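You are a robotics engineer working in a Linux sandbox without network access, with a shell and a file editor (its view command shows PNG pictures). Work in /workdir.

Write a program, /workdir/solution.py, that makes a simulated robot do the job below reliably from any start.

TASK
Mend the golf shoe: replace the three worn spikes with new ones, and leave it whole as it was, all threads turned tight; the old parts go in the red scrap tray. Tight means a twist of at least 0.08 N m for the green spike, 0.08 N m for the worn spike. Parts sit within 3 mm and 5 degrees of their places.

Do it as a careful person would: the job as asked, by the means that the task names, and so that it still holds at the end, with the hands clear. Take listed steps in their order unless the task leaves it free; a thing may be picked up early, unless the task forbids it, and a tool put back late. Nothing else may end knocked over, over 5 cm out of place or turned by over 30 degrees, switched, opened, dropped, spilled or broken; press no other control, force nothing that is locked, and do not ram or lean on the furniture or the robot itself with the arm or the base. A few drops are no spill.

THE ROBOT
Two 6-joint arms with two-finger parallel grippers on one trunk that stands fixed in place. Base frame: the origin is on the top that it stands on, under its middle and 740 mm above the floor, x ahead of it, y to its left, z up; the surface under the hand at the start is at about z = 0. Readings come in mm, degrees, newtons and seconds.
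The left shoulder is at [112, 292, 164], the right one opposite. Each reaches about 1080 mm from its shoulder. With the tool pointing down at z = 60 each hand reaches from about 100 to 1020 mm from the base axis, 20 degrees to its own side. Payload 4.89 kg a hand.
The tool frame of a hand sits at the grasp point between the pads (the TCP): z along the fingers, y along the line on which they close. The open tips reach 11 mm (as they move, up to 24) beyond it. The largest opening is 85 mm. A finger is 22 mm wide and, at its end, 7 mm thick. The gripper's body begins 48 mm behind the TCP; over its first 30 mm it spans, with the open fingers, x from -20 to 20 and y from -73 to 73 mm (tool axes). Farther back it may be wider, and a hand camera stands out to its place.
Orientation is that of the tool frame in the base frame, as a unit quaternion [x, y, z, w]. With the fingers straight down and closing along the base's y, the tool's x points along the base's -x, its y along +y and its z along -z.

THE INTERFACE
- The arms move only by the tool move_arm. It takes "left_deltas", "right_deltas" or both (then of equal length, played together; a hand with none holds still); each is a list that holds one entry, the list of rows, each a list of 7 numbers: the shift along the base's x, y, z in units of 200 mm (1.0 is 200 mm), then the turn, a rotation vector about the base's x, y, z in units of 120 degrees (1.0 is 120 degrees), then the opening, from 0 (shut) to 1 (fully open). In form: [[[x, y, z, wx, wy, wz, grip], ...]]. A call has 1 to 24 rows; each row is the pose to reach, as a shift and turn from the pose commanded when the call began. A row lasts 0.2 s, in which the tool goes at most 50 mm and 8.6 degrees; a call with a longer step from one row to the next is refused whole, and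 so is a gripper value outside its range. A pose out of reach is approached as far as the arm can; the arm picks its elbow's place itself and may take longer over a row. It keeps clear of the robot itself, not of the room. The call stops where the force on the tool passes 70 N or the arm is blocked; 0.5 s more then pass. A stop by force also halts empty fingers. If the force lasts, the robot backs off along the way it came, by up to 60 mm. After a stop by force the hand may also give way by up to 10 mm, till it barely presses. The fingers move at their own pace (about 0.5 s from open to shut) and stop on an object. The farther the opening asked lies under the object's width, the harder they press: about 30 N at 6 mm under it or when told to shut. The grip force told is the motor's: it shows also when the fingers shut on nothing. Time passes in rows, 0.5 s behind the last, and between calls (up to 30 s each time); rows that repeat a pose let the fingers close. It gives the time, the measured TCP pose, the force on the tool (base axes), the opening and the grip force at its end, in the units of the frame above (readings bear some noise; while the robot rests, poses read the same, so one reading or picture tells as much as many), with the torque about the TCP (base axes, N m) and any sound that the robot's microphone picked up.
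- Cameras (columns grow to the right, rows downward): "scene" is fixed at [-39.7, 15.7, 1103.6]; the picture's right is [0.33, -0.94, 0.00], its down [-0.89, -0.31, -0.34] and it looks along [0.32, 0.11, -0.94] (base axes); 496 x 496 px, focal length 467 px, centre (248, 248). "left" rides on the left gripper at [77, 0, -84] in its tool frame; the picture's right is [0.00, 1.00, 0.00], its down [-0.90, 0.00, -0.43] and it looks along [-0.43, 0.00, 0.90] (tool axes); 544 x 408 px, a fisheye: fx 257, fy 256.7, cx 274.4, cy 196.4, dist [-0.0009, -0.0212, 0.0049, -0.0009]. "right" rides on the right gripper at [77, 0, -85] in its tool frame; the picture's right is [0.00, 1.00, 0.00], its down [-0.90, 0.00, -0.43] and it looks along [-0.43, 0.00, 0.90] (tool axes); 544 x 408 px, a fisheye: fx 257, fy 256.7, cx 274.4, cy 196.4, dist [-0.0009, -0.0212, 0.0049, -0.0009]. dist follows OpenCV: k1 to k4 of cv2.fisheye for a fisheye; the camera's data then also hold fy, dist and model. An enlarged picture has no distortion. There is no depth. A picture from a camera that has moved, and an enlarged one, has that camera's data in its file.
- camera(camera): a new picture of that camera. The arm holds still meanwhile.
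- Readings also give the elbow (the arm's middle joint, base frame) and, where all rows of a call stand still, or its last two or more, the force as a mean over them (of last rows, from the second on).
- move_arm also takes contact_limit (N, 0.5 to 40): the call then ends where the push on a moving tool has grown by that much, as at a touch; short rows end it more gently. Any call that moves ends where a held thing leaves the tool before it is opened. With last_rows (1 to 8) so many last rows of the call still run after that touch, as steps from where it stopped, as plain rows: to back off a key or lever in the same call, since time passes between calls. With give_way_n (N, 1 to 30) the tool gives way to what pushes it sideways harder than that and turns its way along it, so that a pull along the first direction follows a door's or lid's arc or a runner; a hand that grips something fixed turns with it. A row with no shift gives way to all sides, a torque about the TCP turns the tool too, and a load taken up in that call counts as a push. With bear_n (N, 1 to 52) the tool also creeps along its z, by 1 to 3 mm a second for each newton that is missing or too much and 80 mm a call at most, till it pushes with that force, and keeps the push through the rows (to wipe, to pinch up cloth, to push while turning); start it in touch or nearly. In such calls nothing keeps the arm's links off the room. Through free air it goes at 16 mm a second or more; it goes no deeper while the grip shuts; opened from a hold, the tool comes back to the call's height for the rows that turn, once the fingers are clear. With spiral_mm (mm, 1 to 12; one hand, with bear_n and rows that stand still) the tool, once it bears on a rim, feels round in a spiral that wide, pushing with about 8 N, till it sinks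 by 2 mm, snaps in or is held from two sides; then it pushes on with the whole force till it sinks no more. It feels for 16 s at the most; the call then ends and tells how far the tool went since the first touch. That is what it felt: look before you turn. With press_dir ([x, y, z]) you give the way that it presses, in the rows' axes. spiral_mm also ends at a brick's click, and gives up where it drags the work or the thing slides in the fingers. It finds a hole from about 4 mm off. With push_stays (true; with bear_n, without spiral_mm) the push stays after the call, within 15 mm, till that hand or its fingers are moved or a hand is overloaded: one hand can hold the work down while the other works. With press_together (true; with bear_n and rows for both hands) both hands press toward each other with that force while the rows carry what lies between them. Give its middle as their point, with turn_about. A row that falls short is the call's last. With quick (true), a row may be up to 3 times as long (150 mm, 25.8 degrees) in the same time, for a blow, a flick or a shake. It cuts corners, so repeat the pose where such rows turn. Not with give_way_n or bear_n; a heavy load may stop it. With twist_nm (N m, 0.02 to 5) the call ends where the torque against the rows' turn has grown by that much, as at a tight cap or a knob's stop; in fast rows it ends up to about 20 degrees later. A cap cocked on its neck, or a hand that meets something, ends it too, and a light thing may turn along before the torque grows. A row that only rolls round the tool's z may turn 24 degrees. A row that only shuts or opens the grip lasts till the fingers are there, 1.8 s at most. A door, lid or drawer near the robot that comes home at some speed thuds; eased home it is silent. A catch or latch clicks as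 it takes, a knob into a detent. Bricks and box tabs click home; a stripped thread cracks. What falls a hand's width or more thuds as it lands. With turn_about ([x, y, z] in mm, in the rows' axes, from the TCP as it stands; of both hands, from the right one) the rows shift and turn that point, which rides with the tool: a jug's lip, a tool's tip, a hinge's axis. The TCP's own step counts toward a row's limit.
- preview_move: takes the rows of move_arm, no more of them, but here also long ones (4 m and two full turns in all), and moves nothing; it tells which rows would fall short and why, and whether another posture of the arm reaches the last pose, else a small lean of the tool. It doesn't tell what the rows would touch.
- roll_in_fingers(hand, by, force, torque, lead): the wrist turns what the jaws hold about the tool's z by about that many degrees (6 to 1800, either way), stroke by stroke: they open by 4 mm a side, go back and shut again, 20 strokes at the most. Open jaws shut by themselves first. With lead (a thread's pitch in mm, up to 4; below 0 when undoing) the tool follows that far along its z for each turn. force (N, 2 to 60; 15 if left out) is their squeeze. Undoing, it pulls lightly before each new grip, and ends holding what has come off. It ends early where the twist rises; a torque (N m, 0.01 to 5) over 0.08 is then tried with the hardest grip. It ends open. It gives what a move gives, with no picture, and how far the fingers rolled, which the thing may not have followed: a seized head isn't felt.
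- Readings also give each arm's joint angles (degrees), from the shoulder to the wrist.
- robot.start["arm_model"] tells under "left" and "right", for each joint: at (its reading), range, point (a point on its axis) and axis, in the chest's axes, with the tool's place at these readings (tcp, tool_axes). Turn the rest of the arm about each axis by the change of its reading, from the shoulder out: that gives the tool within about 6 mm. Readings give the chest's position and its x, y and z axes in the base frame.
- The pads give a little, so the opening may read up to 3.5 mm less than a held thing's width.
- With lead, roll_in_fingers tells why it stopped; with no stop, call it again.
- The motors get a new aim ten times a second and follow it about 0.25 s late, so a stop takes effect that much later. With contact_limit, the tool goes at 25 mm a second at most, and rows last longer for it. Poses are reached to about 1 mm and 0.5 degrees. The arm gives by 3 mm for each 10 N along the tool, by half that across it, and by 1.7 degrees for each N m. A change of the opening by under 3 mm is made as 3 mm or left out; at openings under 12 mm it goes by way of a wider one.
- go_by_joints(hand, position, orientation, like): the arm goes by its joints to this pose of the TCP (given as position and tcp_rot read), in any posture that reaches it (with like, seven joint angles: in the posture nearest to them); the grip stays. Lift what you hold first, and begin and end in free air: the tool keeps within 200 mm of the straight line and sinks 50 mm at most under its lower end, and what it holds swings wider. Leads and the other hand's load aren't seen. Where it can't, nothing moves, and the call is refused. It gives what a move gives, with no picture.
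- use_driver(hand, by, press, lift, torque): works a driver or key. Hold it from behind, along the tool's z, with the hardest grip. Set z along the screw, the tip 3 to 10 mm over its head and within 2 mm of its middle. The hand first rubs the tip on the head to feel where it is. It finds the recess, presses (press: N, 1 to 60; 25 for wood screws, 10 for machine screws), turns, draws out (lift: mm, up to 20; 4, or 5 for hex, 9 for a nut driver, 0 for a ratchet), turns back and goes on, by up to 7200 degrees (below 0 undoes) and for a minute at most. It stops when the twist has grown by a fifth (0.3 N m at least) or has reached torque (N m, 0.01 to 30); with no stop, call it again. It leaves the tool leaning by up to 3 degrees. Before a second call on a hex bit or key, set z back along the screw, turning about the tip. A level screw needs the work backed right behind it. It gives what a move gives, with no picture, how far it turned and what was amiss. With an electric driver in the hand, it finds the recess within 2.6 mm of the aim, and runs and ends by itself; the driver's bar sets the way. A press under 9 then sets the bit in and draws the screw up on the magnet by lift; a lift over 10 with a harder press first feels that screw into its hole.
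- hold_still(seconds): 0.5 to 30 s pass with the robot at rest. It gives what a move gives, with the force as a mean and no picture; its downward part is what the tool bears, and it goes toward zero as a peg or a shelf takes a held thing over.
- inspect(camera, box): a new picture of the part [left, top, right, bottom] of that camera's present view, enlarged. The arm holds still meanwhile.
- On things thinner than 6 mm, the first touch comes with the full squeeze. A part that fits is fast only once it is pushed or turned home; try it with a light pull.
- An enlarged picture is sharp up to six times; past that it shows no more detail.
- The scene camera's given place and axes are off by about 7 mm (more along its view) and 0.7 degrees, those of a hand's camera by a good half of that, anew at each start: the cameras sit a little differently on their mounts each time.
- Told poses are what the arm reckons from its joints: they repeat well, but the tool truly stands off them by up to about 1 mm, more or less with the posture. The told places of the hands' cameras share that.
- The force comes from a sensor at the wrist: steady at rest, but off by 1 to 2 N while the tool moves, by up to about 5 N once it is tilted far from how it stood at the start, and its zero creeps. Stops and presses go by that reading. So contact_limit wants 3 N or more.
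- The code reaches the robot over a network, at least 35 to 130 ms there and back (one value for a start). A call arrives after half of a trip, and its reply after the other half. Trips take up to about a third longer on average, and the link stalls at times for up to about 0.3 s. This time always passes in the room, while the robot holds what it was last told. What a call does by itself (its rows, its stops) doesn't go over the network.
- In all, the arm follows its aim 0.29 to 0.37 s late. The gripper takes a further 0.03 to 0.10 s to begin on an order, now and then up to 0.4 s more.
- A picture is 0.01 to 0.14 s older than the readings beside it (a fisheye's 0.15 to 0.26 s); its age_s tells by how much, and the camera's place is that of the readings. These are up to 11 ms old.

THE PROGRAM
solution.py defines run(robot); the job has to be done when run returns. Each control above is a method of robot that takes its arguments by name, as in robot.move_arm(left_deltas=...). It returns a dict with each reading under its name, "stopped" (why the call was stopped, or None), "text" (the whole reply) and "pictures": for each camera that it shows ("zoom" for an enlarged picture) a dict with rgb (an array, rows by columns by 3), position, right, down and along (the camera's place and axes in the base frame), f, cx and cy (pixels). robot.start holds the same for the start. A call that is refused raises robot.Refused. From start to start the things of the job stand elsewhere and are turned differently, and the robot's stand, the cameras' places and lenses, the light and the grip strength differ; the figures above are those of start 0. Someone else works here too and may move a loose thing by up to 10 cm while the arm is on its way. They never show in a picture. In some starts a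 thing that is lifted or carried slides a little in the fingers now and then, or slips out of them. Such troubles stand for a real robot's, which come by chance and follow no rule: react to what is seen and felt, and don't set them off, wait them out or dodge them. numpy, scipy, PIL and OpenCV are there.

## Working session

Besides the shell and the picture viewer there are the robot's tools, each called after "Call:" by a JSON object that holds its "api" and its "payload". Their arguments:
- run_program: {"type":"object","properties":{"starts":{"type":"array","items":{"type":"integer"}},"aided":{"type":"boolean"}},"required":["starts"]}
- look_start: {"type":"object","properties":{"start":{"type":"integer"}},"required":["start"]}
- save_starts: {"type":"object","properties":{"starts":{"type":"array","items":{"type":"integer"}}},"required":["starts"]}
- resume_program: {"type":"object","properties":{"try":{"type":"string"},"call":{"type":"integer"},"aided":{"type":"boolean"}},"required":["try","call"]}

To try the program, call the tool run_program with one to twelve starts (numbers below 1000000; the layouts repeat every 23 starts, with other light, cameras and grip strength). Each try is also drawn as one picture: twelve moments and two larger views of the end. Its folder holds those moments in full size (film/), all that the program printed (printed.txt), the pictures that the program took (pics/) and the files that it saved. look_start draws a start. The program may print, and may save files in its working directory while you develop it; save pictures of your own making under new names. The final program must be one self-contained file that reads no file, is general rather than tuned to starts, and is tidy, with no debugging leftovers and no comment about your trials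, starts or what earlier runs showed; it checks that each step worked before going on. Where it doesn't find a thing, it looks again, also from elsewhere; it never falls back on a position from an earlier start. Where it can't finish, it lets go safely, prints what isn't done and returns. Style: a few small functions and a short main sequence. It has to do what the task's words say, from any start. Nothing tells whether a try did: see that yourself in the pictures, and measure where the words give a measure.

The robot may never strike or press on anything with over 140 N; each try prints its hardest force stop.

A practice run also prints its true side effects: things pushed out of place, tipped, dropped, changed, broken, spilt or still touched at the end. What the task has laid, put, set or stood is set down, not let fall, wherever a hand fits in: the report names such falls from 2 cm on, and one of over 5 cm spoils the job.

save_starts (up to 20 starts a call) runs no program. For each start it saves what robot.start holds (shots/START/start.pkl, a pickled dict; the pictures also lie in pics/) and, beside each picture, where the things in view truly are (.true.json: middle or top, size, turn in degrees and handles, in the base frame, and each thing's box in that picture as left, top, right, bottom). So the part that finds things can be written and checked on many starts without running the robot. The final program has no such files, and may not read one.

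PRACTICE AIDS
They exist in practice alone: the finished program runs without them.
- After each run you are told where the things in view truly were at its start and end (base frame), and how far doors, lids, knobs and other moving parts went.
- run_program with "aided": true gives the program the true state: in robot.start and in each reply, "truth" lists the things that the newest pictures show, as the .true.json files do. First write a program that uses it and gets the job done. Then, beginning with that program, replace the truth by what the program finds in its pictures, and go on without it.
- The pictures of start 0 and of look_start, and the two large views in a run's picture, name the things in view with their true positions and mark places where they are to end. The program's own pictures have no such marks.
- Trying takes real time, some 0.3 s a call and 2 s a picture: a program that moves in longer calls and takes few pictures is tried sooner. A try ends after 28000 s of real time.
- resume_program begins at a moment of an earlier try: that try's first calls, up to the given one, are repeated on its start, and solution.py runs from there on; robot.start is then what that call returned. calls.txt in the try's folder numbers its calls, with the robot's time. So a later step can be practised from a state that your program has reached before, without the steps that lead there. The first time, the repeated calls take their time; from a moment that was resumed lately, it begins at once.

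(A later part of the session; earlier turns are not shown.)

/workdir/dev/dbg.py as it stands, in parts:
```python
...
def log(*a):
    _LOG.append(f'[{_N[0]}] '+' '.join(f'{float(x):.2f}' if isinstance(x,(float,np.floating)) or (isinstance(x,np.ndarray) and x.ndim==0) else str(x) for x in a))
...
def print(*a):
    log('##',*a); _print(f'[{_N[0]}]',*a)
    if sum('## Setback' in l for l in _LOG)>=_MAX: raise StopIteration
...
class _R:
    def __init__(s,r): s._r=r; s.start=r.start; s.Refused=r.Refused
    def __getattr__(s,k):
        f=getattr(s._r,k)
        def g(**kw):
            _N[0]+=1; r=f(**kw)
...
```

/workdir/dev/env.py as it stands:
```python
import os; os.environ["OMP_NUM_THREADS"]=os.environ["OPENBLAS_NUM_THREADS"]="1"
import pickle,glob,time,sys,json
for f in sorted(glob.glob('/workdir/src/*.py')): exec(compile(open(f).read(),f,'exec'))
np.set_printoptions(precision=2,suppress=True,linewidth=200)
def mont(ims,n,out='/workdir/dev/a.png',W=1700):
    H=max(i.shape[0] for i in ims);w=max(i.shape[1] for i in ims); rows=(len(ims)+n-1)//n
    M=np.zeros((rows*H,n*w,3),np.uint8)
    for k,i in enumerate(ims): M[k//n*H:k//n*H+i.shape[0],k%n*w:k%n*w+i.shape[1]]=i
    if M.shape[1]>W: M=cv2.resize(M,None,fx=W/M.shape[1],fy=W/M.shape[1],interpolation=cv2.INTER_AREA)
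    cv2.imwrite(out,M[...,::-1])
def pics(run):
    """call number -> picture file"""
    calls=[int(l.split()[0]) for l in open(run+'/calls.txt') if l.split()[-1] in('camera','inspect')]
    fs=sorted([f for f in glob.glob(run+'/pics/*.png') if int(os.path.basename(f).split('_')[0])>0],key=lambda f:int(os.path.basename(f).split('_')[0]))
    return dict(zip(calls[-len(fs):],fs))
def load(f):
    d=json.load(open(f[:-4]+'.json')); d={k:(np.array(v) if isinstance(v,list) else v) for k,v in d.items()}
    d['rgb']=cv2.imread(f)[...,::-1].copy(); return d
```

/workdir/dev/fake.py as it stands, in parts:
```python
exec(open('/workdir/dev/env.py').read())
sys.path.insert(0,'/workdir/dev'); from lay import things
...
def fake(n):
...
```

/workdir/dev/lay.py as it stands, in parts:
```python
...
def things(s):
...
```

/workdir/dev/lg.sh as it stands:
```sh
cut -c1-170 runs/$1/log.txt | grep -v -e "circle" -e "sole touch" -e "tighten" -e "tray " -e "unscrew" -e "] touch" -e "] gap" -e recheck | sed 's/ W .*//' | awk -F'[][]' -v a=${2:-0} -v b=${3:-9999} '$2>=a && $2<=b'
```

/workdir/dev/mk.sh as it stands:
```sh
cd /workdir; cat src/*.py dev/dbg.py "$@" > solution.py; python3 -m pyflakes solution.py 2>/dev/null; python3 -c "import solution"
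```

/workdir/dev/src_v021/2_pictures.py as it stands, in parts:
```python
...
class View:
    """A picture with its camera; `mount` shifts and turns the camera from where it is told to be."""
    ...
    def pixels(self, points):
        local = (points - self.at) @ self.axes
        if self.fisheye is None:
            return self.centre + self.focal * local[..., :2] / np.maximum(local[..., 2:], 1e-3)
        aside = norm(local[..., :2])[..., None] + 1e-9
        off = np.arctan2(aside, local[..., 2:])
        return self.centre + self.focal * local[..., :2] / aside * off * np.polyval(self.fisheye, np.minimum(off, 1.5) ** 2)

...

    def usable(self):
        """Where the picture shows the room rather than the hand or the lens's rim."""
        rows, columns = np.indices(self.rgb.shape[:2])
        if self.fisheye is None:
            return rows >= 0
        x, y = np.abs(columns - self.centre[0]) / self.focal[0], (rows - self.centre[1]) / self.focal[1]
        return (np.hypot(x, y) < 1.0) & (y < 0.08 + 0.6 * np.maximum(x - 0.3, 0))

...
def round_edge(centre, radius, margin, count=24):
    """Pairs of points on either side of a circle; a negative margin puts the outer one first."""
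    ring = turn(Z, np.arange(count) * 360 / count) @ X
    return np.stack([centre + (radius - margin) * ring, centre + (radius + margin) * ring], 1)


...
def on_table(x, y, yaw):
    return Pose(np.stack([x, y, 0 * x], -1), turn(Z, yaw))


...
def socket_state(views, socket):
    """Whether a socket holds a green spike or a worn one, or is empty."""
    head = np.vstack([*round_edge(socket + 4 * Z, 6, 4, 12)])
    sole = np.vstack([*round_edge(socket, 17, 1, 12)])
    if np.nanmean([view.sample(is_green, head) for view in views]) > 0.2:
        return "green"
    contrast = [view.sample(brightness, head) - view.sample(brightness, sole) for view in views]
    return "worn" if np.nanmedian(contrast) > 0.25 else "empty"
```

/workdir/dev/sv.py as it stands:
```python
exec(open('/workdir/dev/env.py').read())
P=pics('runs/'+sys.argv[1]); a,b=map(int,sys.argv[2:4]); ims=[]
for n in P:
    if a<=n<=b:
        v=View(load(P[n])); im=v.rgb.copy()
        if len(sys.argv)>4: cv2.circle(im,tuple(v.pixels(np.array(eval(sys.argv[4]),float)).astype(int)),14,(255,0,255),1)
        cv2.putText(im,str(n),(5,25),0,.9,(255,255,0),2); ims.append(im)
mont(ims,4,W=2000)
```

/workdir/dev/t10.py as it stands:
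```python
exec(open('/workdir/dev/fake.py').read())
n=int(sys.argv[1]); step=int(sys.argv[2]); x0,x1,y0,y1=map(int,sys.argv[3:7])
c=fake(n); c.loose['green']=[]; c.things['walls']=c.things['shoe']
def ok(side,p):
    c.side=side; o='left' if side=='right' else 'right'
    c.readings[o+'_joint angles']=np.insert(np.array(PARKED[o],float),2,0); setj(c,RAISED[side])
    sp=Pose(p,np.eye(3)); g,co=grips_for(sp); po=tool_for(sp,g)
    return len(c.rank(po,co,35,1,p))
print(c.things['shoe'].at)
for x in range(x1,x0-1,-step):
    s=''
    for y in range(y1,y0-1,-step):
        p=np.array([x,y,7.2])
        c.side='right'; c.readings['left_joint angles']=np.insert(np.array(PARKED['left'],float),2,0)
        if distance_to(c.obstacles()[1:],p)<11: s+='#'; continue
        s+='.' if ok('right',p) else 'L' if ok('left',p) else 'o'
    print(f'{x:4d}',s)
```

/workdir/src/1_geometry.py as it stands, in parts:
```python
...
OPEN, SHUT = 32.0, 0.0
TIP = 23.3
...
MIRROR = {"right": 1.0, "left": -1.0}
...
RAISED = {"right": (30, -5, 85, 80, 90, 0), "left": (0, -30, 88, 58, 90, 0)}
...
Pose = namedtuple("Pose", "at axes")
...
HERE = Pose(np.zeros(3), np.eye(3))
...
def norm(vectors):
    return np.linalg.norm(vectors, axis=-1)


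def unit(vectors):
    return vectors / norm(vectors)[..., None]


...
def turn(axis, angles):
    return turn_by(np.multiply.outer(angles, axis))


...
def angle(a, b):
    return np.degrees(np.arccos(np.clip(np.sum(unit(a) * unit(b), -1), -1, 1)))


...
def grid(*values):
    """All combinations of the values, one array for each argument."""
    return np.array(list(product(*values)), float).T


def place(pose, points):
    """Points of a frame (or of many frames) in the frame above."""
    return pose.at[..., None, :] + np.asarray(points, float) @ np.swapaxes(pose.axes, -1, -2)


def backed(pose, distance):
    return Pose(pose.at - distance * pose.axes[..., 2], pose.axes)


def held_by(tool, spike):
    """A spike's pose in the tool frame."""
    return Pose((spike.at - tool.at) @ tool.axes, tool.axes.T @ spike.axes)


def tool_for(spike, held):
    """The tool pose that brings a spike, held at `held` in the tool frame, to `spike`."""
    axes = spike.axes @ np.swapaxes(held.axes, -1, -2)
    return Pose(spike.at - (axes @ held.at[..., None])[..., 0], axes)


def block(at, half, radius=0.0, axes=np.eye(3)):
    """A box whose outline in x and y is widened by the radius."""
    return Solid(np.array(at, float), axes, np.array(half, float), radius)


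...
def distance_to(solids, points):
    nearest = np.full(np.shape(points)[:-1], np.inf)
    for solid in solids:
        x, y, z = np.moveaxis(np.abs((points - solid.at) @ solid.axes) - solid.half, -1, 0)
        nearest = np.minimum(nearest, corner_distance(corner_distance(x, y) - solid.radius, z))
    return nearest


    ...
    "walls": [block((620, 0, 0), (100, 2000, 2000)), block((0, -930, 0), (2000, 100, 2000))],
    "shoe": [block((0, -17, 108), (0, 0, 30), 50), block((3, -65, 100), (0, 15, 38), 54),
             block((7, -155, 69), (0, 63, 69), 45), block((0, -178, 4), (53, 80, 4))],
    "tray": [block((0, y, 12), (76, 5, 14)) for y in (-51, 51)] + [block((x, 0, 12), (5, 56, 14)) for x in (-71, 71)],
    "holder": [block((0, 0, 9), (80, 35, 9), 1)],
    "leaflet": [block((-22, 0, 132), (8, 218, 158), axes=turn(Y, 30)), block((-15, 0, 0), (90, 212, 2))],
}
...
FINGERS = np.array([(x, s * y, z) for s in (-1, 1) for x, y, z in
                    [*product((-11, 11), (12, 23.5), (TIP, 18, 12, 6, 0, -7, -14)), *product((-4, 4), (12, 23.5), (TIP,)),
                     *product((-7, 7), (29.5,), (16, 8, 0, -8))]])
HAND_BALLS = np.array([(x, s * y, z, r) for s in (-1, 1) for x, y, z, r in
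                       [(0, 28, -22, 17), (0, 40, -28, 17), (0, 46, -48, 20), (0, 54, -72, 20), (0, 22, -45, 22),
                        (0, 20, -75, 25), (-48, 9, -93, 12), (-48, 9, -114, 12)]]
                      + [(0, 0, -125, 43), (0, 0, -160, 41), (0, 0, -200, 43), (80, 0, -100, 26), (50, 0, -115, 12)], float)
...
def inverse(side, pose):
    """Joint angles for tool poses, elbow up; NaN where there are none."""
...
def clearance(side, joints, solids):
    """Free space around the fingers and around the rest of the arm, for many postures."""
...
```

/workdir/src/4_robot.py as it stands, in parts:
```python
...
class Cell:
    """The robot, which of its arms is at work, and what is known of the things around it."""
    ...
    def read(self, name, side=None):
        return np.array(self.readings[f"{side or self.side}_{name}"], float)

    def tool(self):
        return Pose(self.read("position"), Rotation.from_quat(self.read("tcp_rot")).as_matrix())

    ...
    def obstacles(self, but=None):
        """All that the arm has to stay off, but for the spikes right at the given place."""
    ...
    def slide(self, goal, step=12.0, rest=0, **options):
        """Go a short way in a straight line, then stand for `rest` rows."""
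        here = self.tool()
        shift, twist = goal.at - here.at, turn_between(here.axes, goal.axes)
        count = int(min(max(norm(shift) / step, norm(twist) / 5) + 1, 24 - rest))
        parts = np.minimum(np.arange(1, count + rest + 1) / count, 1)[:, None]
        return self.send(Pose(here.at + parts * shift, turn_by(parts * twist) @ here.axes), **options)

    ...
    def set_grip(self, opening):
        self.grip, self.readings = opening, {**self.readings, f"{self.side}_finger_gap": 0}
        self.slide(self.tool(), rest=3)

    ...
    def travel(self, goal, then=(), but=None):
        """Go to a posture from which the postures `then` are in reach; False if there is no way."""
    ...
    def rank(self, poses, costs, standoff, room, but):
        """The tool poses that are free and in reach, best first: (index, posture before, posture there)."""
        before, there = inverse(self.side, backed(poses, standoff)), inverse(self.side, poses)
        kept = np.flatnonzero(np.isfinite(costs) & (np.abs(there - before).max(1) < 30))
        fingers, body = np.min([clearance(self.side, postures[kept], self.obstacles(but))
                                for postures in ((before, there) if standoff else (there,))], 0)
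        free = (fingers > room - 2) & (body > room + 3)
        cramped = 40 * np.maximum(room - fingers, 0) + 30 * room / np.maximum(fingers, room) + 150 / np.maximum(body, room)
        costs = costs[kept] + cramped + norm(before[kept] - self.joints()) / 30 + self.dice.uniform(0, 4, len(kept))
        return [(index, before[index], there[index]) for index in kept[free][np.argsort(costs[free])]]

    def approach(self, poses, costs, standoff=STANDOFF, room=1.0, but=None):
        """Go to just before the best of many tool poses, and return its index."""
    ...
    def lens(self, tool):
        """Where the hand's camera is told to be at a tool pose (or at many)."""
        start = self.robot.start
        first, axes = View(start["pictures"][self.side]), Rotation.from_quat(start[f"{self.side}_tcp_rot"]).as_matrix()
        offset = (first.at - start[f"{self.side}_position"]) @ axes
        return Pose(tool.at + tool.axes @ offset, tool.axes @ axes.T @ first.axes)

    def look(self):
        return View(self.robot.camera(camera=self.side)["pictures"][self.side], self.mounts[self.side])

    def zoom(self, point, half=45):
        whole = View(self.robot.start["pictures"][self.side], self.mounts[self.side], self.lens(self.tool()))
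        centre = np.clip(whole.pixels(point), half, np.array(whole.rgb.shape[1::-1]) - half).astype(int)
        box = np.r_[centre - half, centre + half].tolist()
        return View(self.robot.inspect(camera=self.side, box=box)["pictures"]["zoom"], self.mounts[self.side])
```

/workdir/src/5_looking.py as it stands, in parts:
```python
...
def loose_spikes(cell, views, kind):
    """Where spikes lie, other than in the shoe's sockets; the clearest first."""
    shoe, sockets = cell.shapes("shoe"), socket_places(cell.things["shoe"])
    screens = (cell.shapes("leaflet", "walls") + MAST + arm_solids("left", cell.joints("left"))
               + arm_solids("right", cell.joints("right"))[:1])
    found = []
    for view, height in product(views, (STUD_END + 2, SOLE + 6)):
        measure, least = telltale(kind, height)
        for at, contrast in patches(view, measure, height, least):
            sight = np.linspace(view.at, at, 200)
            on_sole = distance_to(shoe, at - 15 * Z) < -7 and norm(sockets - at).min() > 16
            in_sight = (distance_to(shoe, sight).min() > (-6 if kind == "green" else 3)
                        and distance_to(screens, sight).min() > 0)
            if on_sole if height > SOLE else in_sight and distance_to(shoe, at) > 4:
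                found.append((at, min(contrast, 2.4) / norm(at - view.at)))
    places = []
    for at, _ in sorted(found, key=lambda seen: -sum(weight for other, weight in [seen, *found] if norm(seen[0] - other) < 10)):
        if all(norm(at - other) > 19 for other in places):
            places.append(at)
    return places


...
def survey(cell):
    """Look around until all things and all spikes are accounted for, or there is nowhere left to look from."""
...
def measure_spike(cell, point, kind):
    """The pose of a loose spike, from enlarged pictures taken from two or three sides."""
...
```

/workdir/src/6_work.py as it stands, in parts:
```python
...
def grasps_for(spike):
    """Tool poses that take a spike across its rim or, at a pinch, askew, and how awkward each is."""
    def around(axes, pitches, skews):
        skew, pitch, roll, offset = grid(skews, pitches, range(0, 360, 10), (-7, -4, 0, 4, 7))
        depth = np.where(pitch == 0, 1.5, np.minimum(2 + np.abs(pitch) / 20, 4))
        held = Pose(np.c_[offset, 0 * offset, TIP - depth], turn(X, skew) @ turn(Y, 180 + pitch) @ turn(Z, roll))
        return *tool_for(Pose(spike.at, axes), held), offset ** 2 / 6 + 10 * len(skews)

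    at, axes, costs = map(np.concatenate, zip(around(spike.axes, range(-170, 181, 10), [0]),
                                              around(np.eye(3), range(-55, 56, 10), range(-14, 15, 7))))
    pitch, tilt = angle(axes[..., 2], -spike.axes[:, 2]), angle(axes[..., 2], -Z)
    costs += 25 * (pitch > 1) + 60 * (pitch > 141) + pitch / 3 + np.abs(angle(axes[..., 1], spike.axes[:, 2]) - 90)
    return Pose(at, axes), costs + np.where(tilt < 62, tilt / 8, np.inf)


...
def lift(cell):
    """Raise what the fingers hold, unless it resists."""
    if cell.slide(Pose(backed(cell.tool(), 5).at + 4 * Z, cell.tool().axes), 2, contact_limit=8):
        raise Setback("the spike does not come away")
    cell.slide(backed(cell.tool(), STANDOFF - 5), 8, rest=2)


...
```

```bash
cd /workdir && sh dev/lg.sh 024_start15 150 | grep -v -e insert -e sunk -e "] held" -e PREVIEW -e "put down"; grep -c PREVIEW runs/024_start15/log.txt; sh dev/lg.sh 024_start14 295 340
```

```text
[159] survey 4 ggeegge [] G [298. 228.   9.] [158. 162.   9.] [172. 480.   9.] W
[166] measured [298.  228.4   6.8] tilt 1.02 miss 0.28
[170] measured [297.9 228.3   7.1] tilt 0.45 miss 0.28
[173] grasp [-7.   0.  19.3] pitch 40.00 skew 0.00 tilt 40.43
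[181] carry [313. 253.  57.] [313. 253. 200.] [450.  60. 200.] [450.  60.  53.]
[208] survey 4 ggeegge [] G [420.  60.   9.] [158. 162.   9.] [170. 480.   9.] W
[216] measured [420.1  59.7   7.3] tilt 0.68 miss 0.15
[218] grasp [ 0.   0.  21.8] pitch 0.00 skew 0.00 tilt 0.68
[219] ## Setback: the green spike has moved
[235] survey 4 ggeegge [] G [336.  50.   9.] [158. 160.   9.] [172. 480.   9.] W
[242] measured [335.9  50.8   7.1] tilt 0.08 miss 0.14
[246] grasp [ 0.  -0.  20.8] pitch 10.00 skew 0.00 tilt 9.99
[254] carry [345.  47.  67.] [428.  35.  62.]
[275] survey 4 ggeegge [] G [420.  40.   9.] [158. 160.   9.] [170. 480.   9.] W
[283] measured [420.1  39.9   7.2] tilt 0.05 miss 0.09
[285] grasp [ 0.  -0.  21.8] pitch 0.00 skew 0.00 tilt 0.05
[293] carry [420.  39.  68.] [259. 116. 202.]
[345] survey 4 ggeggge [] G [158. 160.   9.] [170. 480.   9.] W
[353] measured [157.7 161.3   6.6] tilt 0.53 miss 0.25
[356] grasp [ 7.   0.  19.8] pitch 30.00 skew 0.00 tilt 30.11
[364] carry [138. 170.  62.] [105. 182. 123.] [138. 170. 200.] [372. 103. 188.] [409.  38.  58.]
[370] STOP stopped in row 5 (right hand): the held thing left the tool; [381.7, 95.1, 162.5]
[370] ## Setback: the spike slipped out of the fingers
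[385] survey 4 ggeggge [] G [366. 110.   9.] [172. 480.   9.] W
[393] measured [366.2 110.8  12.1] tilt 87.69 miss 0.26
[398] measured [366.3 110.9  11.5] tilt 87.80 miss 0.26
[402] grasp [ 0.  -0.  19.3] pitch 90.00 skew 0.00 tilt 2.73
[408] carry [367. 108.  71.] [455.  60.  53.]
[431] survey 4 ggeggge [] G [432.  62.   9.] [170. 480.   9.] W
[439] measured [171.1 477.4  10. ] tilt 54.85 miss 0.17
[450] ## Setback: there is no free way to the place
[466] survey 4 ggeggge [] G [432.  64.   9.] [170. 480.   9.] W
[474] measured [432.4  63.    7.3] tilt 27.23 miss 0.08
[476] grasp [ 4.  -0.  21.8] pitch 0.00 skew 0.00 tilt 27.23
[484] carry [455.  65.  63.] [212.  -5. 202.]
[525] survey 4 ggegggg [] G [170. 480.   9.] W
[533] measured [171.  477.3  10.6] tilt 54.71 miss 0.13
[544] ## Setback: there is no free way to the place
[560] survey 4 ggegggg [] G [170. 480.   9.] W
[581] calibration 6 [ 3.3 -2.4 11.3  0.1 -0.1 -0.1 -1.4 -0.3 59.8] 0.10
[588] measured [170.2 477.   10. ] tilt 56.04 miss 0.20
[592] grasp [-4.  -0.  21.8] pitch 0.00 skew 0.00 tilt 56.04
[600] carry [170. 523.  50.] [170. 523. 200.] [437.  62. 330.] [437.  62. 134.] [437.  62.  64.]
[601] carry [170. 523.  50.] [170. 523. 200.] [438.  63. 330.] [438.  63. 134.] [438.  63.  64.]
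[602] carry [170. 523.  50.] [170. 523. 200.] [436.  60. 330.] [436.  60. 134.] [436.  60.  64.]
[603] carry [170. 523.  50.] [170. 581.  89.] [170. 523. 330.] [438.  57. 330.] [438.  57. 134.] [438.  57.  64.]
[639] survey 4 ggegggg [] G [440.  58.   9.] W
[647] measured [440.9  58.7   6.9] tilt 0.25 miss 0.13
[649] grasp [ 0.   0.  21.8] pitch 0.00 skew 0.00 tilt 0.25
[657] carry [441.  58.  69.] [441.  59. 139.] [204. 167. 202.]
[711] survey 4 ggggggg [] G W
[713] ## The shoe is mended.
[713] cpu 158.66
25
[295] survey 4 gggggge [] G [126. 200.   9.] W
[303] measured [124.6 199.9   6.8] tilt 0.24 miss 0.13
[307] grasp [ 7.  -0.  19.8] pitch 30.00 skew -0.00 tilt 30.23
[308] ## Setback: the green spike has moved
[324] survey 4 gggggge [] G [206. 210.   9.] W
[331] measured [204.8 209.6   6.8] tilt 26.07 miss 0.14
[334] grasp [-7.  -0.  20.3] pitch 20.00 skew 0.00 tilt 46.04
```

```bash
cd /workdir && sed -i 's/g,co=grips_for(sp); po=tool_for(sp,g)/po,co=grasps_for(sp)/; s/sp=Pose(p,np.eye(3))/sp=Pose(p,turn(Z,37.*p[0]+11*p[1])@turn(Y,27))/' dev/t10.py && (python3 dev/t10.py 12 12 168 288 70 214 > dev/m1.txt & python3 dev/t10.py 15 12 168 288 120 264 > dev/m2.txt; wait); paste dev/m1.txt dev/m2.txt
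```

```text
Still running in the background as job /tmp/bash_jobs.1000/89e09718ae86 (pid 4858).
```

```bash
cd /workdir && paste dev/m1.txt dev/m2.txt; python3 - <<'E'
s=open('/workdir/dev/dbg.py').read()
s=s.replace("""    def __init__(s,r): s._r=r; s.start=r.start; s.Refused=r.Refused
""","""    def __init__(s,r):
        s._r=r; s.start=r.start; s.Refused=r.Refused
        if r.start['clock']>0: s.start={**r.start,'pictures':{k:r.camera(camera=k)['pictures'][k] for k in MIRROR}}; _N[0]=2
""")
open('/workdir/dev/dbg.py','w').write(s)
E
sh dev/mk.sh
```

```text
[228. 166.   0.]	[228. 216.   0.]
 288 ..........o##	 288 ........ooo##
 276 .........####	 276 .....LLLo####
 264 .......o#####	 264 .....Loo#####
 252 .....ooo#####	 252 .....ooo#####
 240 ....oooo#####	 240 ....oooo#####
 228 ....oooo#####	 228 ....oooo#####
 216 ....oooo#####	 216 ....oooo#####
 204 ......oo#####	 204 ......oo#####
 192 ........o####	 192 ........o####
 180 ..........L##	 180 ...........##
 168 ............#	 168 ............#
```

Call:
{"api": "resume_program", "payload": {"try": "runs/021_start18", "call": 387}}

```text
start 18: the program ran to its end; ended at 1954 s after 448 calls; force stops 0; side effects: none; picture: runs/025_start18/film.png
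truly, at the start (base frame, mm): green spike middle [205.0, -56.0, 141.0], turned -90.0 degrees; green spike middle [80.0, 115.0, 8.0], turned -144.0 degrees; green spike middle [225.0, 424.0, 8.0], turned 121.0 degrees; green spike middle [157.0, 66.0, 141.0], turned -90.0 degrees; green spike middle [209.0, 116.0, 141.0], turned -90.0 degrees; green spike middle [331.0, 353.0, 8.0], turned 155.0 degrees; green spike middle [178.0, 166.0, 141.0], turned -90.0 degrees; worn spike middle [165.0, -56.0, 141.0], turned -90.0 degrees; worn spike middle [208.0, 66.0, 141.0], turned -90.0 degrees; worn spike middle [152.0, 116.0, 141.0], turned -90.0 degrees; red scrap tray top [260.0, -220.0, 4.0], turned -90.0 degrees; leaflet middle [533.0, 397.0, 133.0], turned -98.0 degrees; spike holder middle [250.0, 320.0, 9.0], turned -90.0 degrees
truly, at the end (base frame, mm): green spike middle [205.0, -56.0, 141.0], turned -90.0 degrees; green spike middle [152.0, 116.0, 141.0], turned -20.0 degrees; green spike middle [463.0, 246.0, 11.0], turned -177.0 degrees; green spike middle [157.0, 66.0, 141.0], turned -90.0 degrees; green spike middle [209.0, 116.0, 141.0], turned -90.0 degrees; green spike middle [208.0, 66.0, 141.0], turned 76.0 degrees; green spike middle [178.0, 166.0, 141.0], turned -90.0 degrees; worn spike middle [260.0, -178.0, 12.0], turned -135.0 degrees; spike holder middle [250.0, 320.0, 9.0], turned -90.0 degrees; leaflet middle [533.0, 397.0, 133.0], turned -98.0 degrees; red scrap tray middle [260.0, -220.0, 13.0], turned -90.0 degrees
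[83] Setback: the spike does not come away
[142] Setback: there is no free way to the place
[195] Setback: there is no free way to the place
[274] Setback: there is no free way to the place
[333] Setback: there is no free way to the place
[392] Setback: there is no free way to the place
[448] Setback: there is no free way to the place
```

```bash
cd /workdir && head -22 runs/025_start18/log.txt | cut -c1-170; head -3 runs/025_start18/calls.txt; python3 dev/sv.py 025_start18 $((387+54)) $((387+84))
```

```text
[28] calibration 6 [ 0.1  2.  -0.8 -0.1 -0.1  0.2  2.8  0.5 60.1] 0.12
[61] survey 9 gggggge [] G [136. 144. 144.] [182.  -2. 144.] [218.  50. 144.] W
[71] measured [151.4 116.1 140.8] tilt 0.61 miss 0.25
[75] measured [151.4 116.2 141. ] tilt 0.12 miss 0.23
[77] grasp [-0.  -0.  21.8] pitch 0.00 skew 0.00 tilt 0.12
[78] recheck 0.49
[82] gap 23.70 [ 0.8 -0.9  1.2]
[83] ## Setback: the spike does not come away
[132] survey 12 gggggge [] G [464. 244.   9.] W
[142] measured [462.1 245.8   9.3] tilt 178.22 miss 0.11
[142] ## Setback: there is no free way to the place
[189] survey 11 gggggge [] G [464. 244.   9.] W
[195] measured [462.3 245.3  10. ] tilt 178.71 miss 0.21
[195] ## Setback: there is no free way to the place
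[241] survey 11 gggggge [] G [464. 244.   9.] W
[263] calibration 6 [ 5.1  3.5  4.9  0.  -0.7  0.6  0.6  0.2 59.8] 0.12
[271] measured [462.5 246.2   7.7] tilt 178.54 miss 0.26
[274] measured [462.9 246.    8.4] tilt 177.95 miss 0.28
[274] ## Setback: there is no free way to the place
[327] survey 12 gggggge [] G [464. 244.   9.] W
[333] measured [462.6 244.6  10.5] tilt 178.43 miss 0.14
[333] ## Setback: there is no free way to the place
1 0.1 s preview_move
2 4.2 s move_arm
3 8.1 s move_arm
```

View /workdir/dev/a.png

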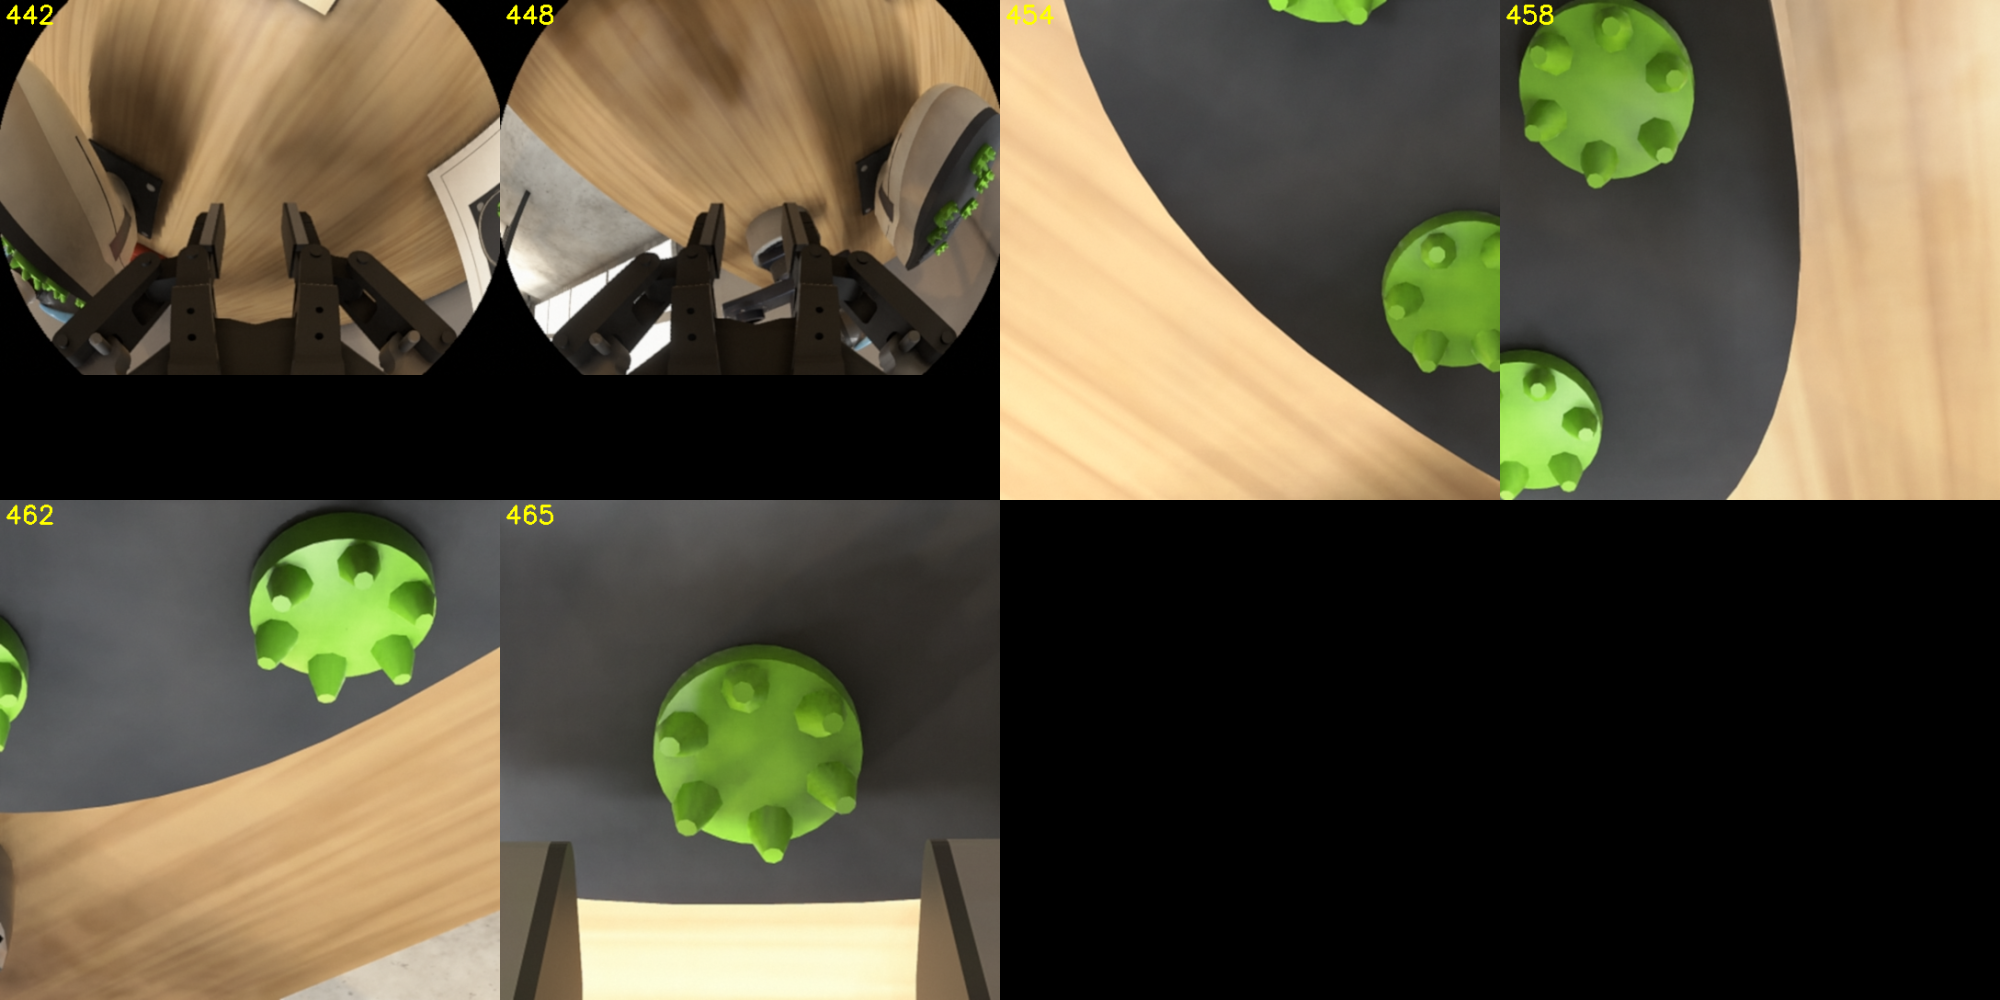

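```bash
cd /workdir && sed -i 's/mont(ims,4,W=2000)/mont(ims,min(5,len(ims)),W=1800)/' dev/sv.py; python3 dev/sv.py 025_start18 $((387+118)) $((387+142))
```

```text
(no output)
```

View /workdir/dev/a.png

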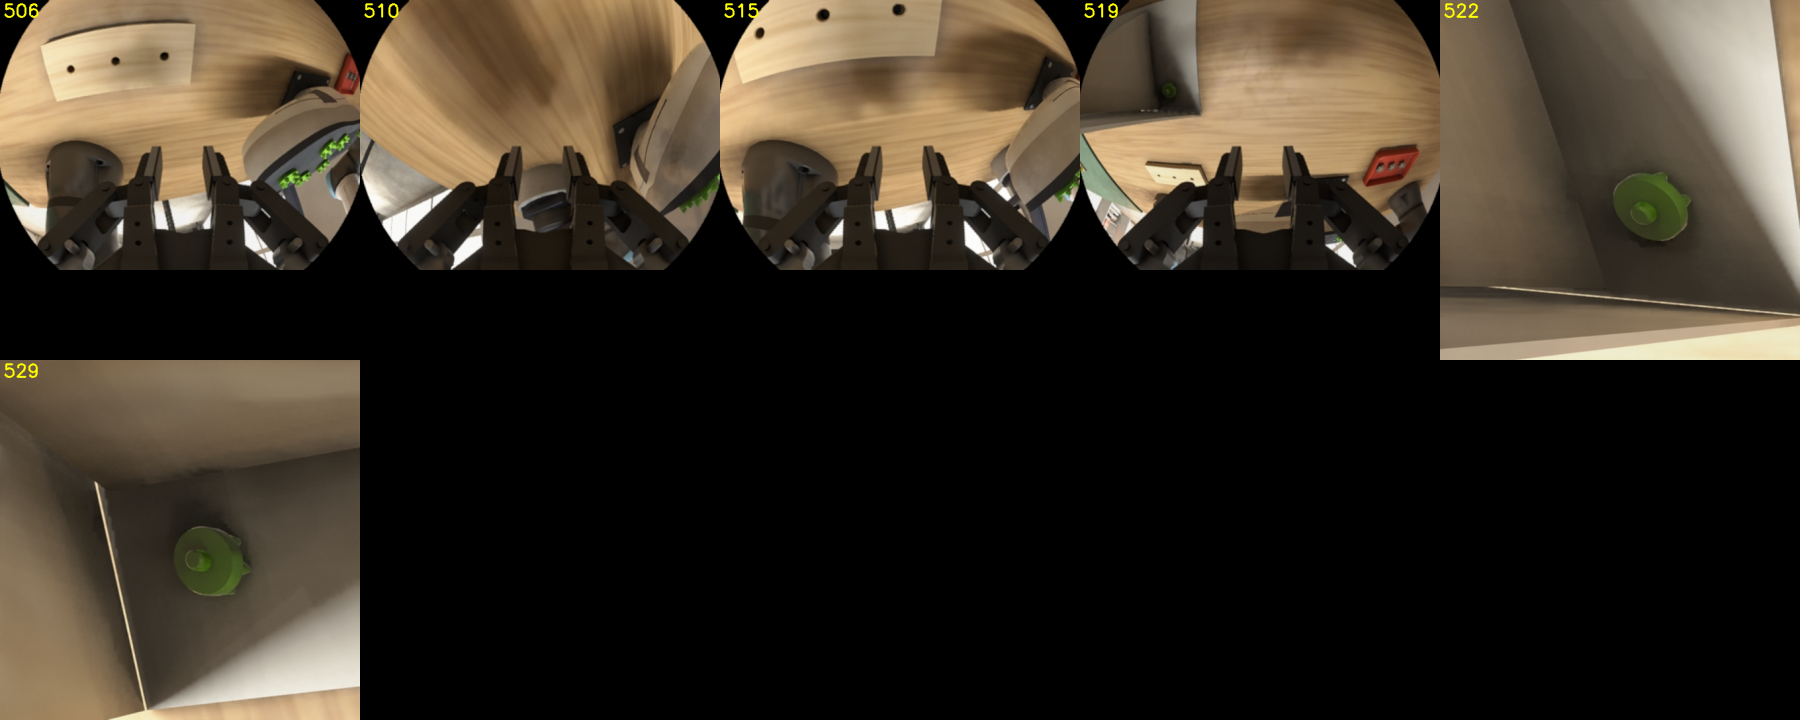

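```bash
cd /workdir && python3 - <<'E'
import sys; sys.path.insert(0,'dev'); from ed import *
sub(6,'range(-55, 56, 10)','np.r_[-65:66:10, -60, 60]','tilt < 62','tilt < 67')
sub(1,'block((-15, 0, 0), (90, 212, 2))]','block((-15, 0, 0), (90, 212, 3)),\n                block((20, 0, 70), (85, 140, 70))]')
sub(5,'''and norm(sockets - at).min() > 16
''','''and norm(sockets - at).min() > 16 and view.looks_down_on(at)
''')
sub(2,'''    def usable(self):''','''    def looks_down_on(self, point):
        return angle(self.at - point, Z) < 55

    def usable(self):''','''    head = np.vstack([*round_edge(socket + 4 * Z, 6, 4, 12)])
''','''    views = [view for view in views if view.looks_down_on(socket)] or views
    head = np.vstack([*round_edge(socket + 4 * Z, 6, 4, 12)])
''')
E
cat > dev/x2.py <<'E'
def _run(robot):
    c=Cell(robot); c.side='right'; c.things={'shoe':on_table(*np.array([178.,166,0])),'holder':on_table(*np.array([250,320.,90])),'leaflet':on_table(*np.array([533,397,-8.])),'tray':on_table(*np.array([260,-220.,90]))}
    c.things['walls']=c.things['shoe']; lens=c.lens(HERE)
    for p,h,t,d in (((185,80,40),-8,80,220),((185,80,40),12,75,200),((520,200,40),-95,75,220)):
        roll=np.arange(0,360,15.); o=turn(Z,h)@turn(Y,t)@Z
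        axes=turn(Z,h)@turn(Y,180+t)@turn(Z,roll)@turn(X,-20)@lens.axes.T
        try: c.approach(Pose(np.array(p)+d*o-axes@lens.at,axes),0*roll,0,12); c.look()
        except Setback as e: log(e)
E
sh dev/mk.sh dev/x2.py
```

```text
(no output)
```

Call:
{"api": "resume_program", "payload": {"try": "runs/021_start18", "call": 387}}

```text
start 18: the program ran to its end; ended at 834 s after 15 calls; force stops 0; side effects: none; picture: runs/026_start18/film.png
truly, at the start (base frame, mm): green spike middle [205.0, -56.0, 141.0], turned -90.0 degrees; green spike middle [80.0, 115.0, 8.0], turned -144.0 degrees; green spike middle [225.0, 424.0, 8.0], turned 121.0 degrees; green spike middle [157.0, 66.0, 141.0], turned -90.0 degrees; green spike middle [209.0, 116.0, 141.0], turned -90.0 degrees; green spike middle [331.0, 353.0, 8.0], turned 155.0 degrees; green spike middle [178.0, 166.0, 141.0], turned -90.0 degrees; worn spike middle [165.0, -56.0, 141.0], turned -90.0 degrees; worn spike middle [208.0, 66.0, 141.0], turned -90.0 degrees; worn spike middle [152.0, 116.0, 141.0], turned -90.0 degrees; red scrap tray top [260.0, -220.0, 4.0], turned -90.0 degrees; leaflet middle [533.0, 397.0, 133.0], turned -98.0 degrees; spike holder middle [250.0, 320.0, 9.0], turned -90.0 degrees
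truly, at the end (base frame, mm): green spike middle [205.0, -56.0, 141.0], turned -90.0 degrees; green spike middle [152.0, 116.0, 141.0], turned -20.0 degrees; green spike middle [463.0, 246.0, 11.0], turned -177.0 degrees; green spike middle [157.0, 66.0, 141.0], turned -90.0 degrees; green spike middle [209.0, 116.0, 141.0], turned -90.0 degrees; green spike middle [208.0, 66.0, 141.0], turned 76.0 degrees; green spike middle [178.0, 166.0, 141.0], turned -90.0 degrees; worn spike middle [260.0, -178.0, 12.0], turned -135.0 degrees; leaflet middle [533.0, 397.0, 133.0], turned -98.0 degrees; spike holder middle [250.0, 320.0, 9.0], turned -90.0 degrees; red scrap tray middle [260.0, -220.0, 13.0], turned -90.0 degrees
```

```bash
cd /workdir && cat runs/026_start18/log.txt; cat > dev/t12.py <<'E'
exec(open('/workdir/dev/env.py').read())
P=pics('runs/026_start18'); ks=sorted(P)[-3:]; m=np.array([.1,2,-.8,-.1,-.1,.2]); ims=[]
for k in ks:
    v=View(load(P[k]),m); print(k,v.at)
    if v.at[1]>20:
        z,y=np.mgrid[160:-20:-.5,-280:60:.5]; pts=np.stack([0*y+183,y+166,z],-1); o=(-280,160)
    else:
        z,x=np.mgrid[160:-20:-.5,-140:200:.5]; pts=place(on_table(*np.array([533,397,-8.])),np.stack([x,0*x-126,z],-1).reshape(-1,3)).reshape(*x.shape,3); o=(-140,160)
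    px=v.pixels(pts).astype(np.float32); im=cv2.remap(v.rgb,px[...,0],px[...,1],1); im=(255*(im/255)**.6).astype(np.uint8)
    im[::40,::4]=im[::4,::40]=(0,0,255)
    for i in range(0,680,80): cv2.putText(im,str(o[0]+i//2),(i,355),0,.4,(255,255,0),1)
    ims.append(im)
mont(ims,2)
E
python3 dev/t12.py
```

```text
[15] cpu 0.49
393 [401.64  50.89  80.24]
397 [375.31 118.73  92.17]
402 [502.36 -12.37  98.23]
```

View /workdir/dev/a.png

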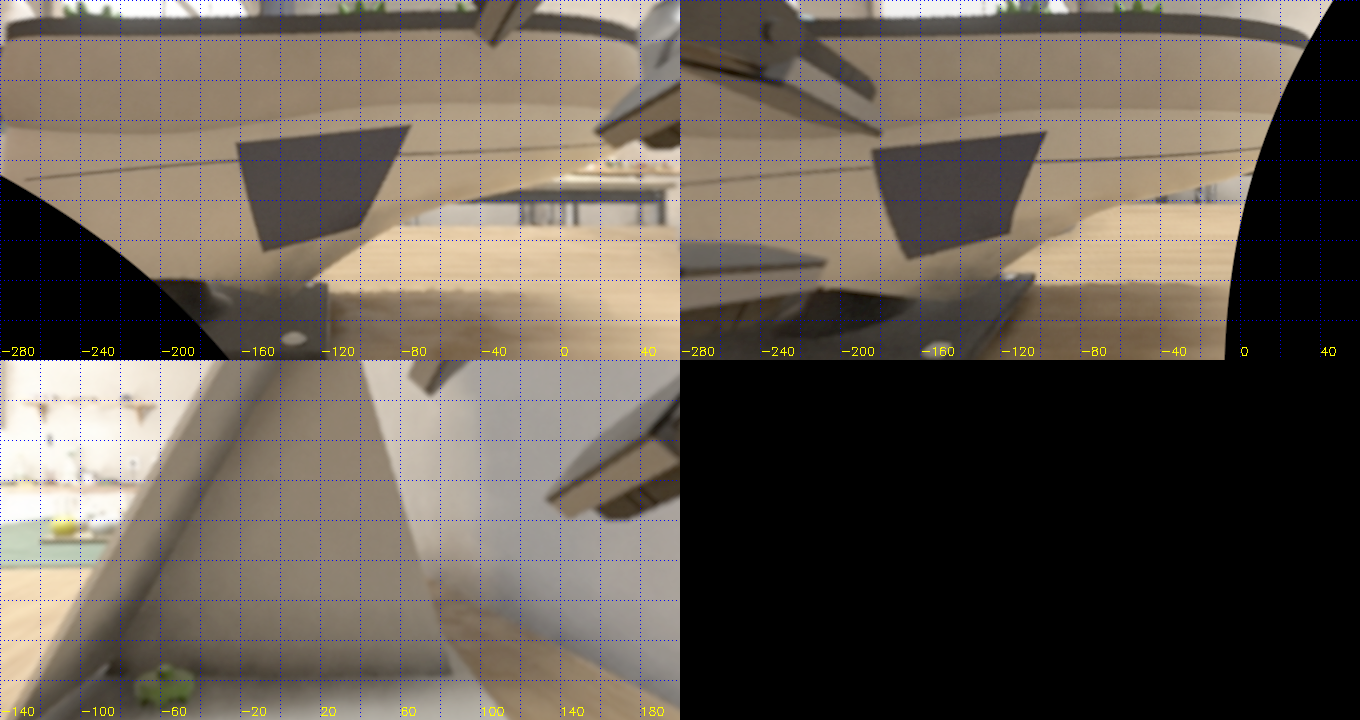

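```bash
cd /workdir && python3 - <<'E'
import sys; sys.path.insert(0,'dev'); from ed import *
sub(1,'''[block((0, -17, 108), (0, 0, 30), 50), block((3, -65, 100), (0, 15, 38), 54),
             block((7, -155, 69), (0, 63, 69), 45), block((0, -178, 4), (53, 80, 4))]''','''[block((0, -17, 111), (0, 0, 27), 50), block((3, -65, 106), (0, 15, 32), 54), block((3, -60, 72), (0, 30, 14), 38),
             block((7, -155, 90), (0, 63, 48), 45), block((7, -180, 21), (0, 38, 21), 45), block((0, -178, 4), (53, 80, 4))]''')
sub(4,'''        before, there = inverse(self.side, backed(poses, standoff)), inverse(self.side, poses)
        kept = np.flatnonzero(np.isfinite(costs) & (np.abs(there - before).max(1) < 30))
''','''        before, there = inverse(self.side, backed(poses, standoff)), inverse(self.side, poses)
        above_table = place(poses, FINGERS)[..., 2].min(1) > room - 2
        kept = np.flatnonzero(np.isfinite(costs) & above_table & (np.abs(there - before).max(1) < 30))
''')
E
sed -i "s/'.' if ok('right',p) else 'L' if ok('left',p) else 'o'/'o123456789'[min(9,(ok('right',p)+4)\/\/5)]/" dev/t10.py
(python3 dev/t10.py 12 14 188 272 70 182 > dev/m1.txt & python3 dev/t10.py 15 14 188 272 120 232 > dev/m2.txt; wait); paste dev/m1.txt dev/m2.txt; grep -n "survey" runs/022_start12/log.txt | cut -c1-100 | tail -3
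```

```text
[228. 166.   0.]	[228. 216.   0.]
 272 99866571#	 272 42oooo1o#
 258 9522111o#	 258 21oooooo#
 244 71oooooo#	 244 1ooooooo#
 230 61oooooo#	 230 2ooooooo#
 216 71oooooo#	 216 2o111ooo#
 202 764ooooo#	 202 655221oo#
 188 9953311o#	 188 9976542o#
64:[341] survey 4 gggegge [] G [438.  40.   9.] [ 478. -120.    9.] W
81:[409] survey 4 gggggge [] G [ 476. -120.    9.] W
98:[481] survey 4 ggggggg [] G W
```

```bash
cd /workdir && cat > dev/t11.py <<'E'
exec(open('/workdir/dev/fake.py').read())
def test(c,p,ax=Z):
    p=np.array(p,float)
    sp=Pose(p,Rotation.align_vectors(unit(np.array(ax,float)),Z)[0].as_matrix()); po,co=grasps_for(sp)
    q=inverse('right',po); q0=inverse('right',backed(po,35)); O=c.obstacles(p)
    f=distance_to(O,place(po,FINGERS)).min(1); H=(distance_to(O,place(po,HAND_BALLS[:,:3]))-HAND_BALLS[:,3]); hb=H.min(1)
    k=np.isfinite(co)&(f>0); i=np.flatnonzero(k); print(p)
    for j in i[np.argsort(-hb[i])[:3]]: print(' ',f[j].round(1),hb[j].round(1),HAND_BALLS[H[j].argmin()],q[j].round(),po.axes[j,:,2],np.ravel(clearance('right',q[j][None],O))[1].round(1))
c=fake(12); c.loose['green']=[]
for p in (244,154),(244,112),(216,154),(202,126): test(c,(*p,7.2))
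E
python3 dev/t11.py
```

```text
[244.  154.    7.2]
  0.7 3.1 [  80.    0. -100.   26.] [ 68.  68.  38.  43. 112. -14.] [ 0.04 -0.91 -0.42] 3.1
  1.9 3.1 [  0. -40. -28.  17.] [43. 50. 76. 68. 52. 22.] [-0.91  0.   -0.42] 2.3
  0.7 2.6 [   0.    0. -200.   43.] [44. 51. 74. 66. 53. 17.] [-0.91 -0.04 -0.42] -6.6
[244.  112.    7.2]
  0.7 -2.3 [  0. -28. -22.  17.] [44. 51. 74. 63. 62. 11.] [-0.89 -0.19 -0.42] -5.3
  0.7 -3.1 [  80.    0. -100.   26.] [53. 60. 55. 50. 81.  1.] [-0.67 -0.61 -0.42] -29.6
  0.7 -4.1 [   0.    0. -200.   43.] [45. 53. 70. 60. 65. 16.] [-0.86 -0.28 -0.42] -27.7
[216.  154.    7.2]
  1.9 5.5 [-48.  -9. -93.  12.] [ 79.  55.  67.  68. 135. -27.] [ 0.58 -0.69 -0.42] -26.0
  1.9 5.5 [-48.  -9. -93.  12.] [ 81.  51.  76.  79. 141. -35.] [ 0.69 -0.58 -0.42] -10.7
  1.9 5.5 [-48.  -9. -93.  12.] [  84.   46.  110.  168.  154. -103.] [ 0.91  0.   -0.42] -42.5
[202.  126.    7.2]
  0.3 11.2 [  80.    0. -100.   26.] [ 84.  40. 108. 136. 150. -73.] [ 0.85 -0.18 -0.5 ] -7.5
  1.7 10.1 [  80.    0. -100.   26.] [ 84.  40. 109. 141. 150. -81.] [ 0.85 -0.15 -0.5 ] -15.2
  1.7 10.1 [  80.    0. -100.   26.] [ 84.  40. 109. 141. 150. -81.] [ 0.85 -0.15 -0.5 ] -15.2
```

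```bash
cd /workdir && python3 - <<'E'
import sys; sys.path.insert(0,'dev'); from ed import *
fn(6,'grasps_for','''
def grasps_for(spike):
    """Tool poses that take a spike across its rim, or else askew, or by its near side only; and how awkward each is."""
    def around(axes, pitches, skews, short, cost):
        skew, pitch, roll, offset = grid(skews, pitches, range(0, 360, 10), (-7, -4, 0, 4, 7))
        depth = np.where(pitch == 0, 1.5, np.minimum(2 + np.abs(pitch) / 20, 4)) - short
        held = Pose(np.c_[offset, 0 * offset, TIP - depth], turn(X, skew) @ turn(Y, 180 + pitch) @ turn(Z, roll))
        return *tool_for(Pose(spike.at, axes), held), offset ** 2 / 6 + cost

    at, axes, costs = map(np.concatenate, zip(around(spike.axes, range(-170, 181, 10), [0], 0, 0),
                                              around(HERE.axes, np.r_[-65:66:10, -60, 60], range(-14, 15, 7), 0, 40),
                                              around(HERE.axes, np.r_[-65:-44:5, 45:66:5], [0], 9, 300)))
    pitch, tilt = angle(axes[..., 2], -spike.axes[:, 2]), angle(axes[..., 2], -Z)
    costs += 25 * (pitch > 1) + 60 * (pitch > 141) + pitch / 3 + np.abs(angle(axes[..., 1], spike.axes[:, 2]) - 90)
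    return Pose(at, axes), costs + np.where(tilt < 67, tilt / 8, np.inf)
''')
E
(python3 dev/t10.py 12 14 188 272 70 182 > dev/m1.txt & python3 dev/t10.py 2 14 188 272 120 232 > dev/m2.txt; wait); paste dev/m1.txt dev/m2.txt
cat > dev/x3.py <<'E'
_job=_run
def _run(robot):
    c=Cell(robot); survey(c); sp=measure_spike(c,c.loose['green'][0],'green'); c.loose['green']=[]
    goal=Pose(np.array(_AT,float),np.eye(3)); po,co=grasps_for(goal); R=c.rank(po,co,35,1,goal.at); i=R[0][0]
    there=Pose(po.at[i],po.axes[i]); held=held_by(there,goal); log('held',held.at,held.axes[:,2])
    P=tool_for(Pose(np.tile(sp.at,(36,1)),turn(Z,np.arange(0,360,10.))),held)
    j=c.approach(P,np.abs(P.axes[...,1]@sp.axes[:,2])*300); g=Pose(P.at[j],P.axes[j]); c.slide(g,5,contact_limit=5); c.set_grip(SHUT); log('gap',c.read('finger_gap')); lift(c); c.zoom(c.tool().at)
    c.approach(Pose(there.at[None],there.axes[None]),np.zeros(1)); log(c.slide(Pose(there.at+Z,there.axes),4,contact_limit=5)); c.set_grip(OPEN); c.slide(backed(c.tool(),35)); c.travel(RAISED['right'])
    robot.start={**c.readings,'pictures':{k:robot.camera(camera=k)['pictures'][k] for k in MIRROR}}
    log('PLACED'); _job(robot)
_AT=(240,150,7.2); _MAX=4
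E
sh dev/mk.sh dev/x3.py
```

```text
[228. 166.   0.]	[228. 216.   0.]
 272 99999997#	 272 99875451#
 258 9976323o#	 258 986421oo#
 244 971ooooo#	 244 7421oooo#
 230 94oooooo#	 230 31oooooo#
 216 9741oooo#	 216 543221oo#
 202 999321oo#	 202 9997642o#
 188 99998431#	 188 99999973#
```

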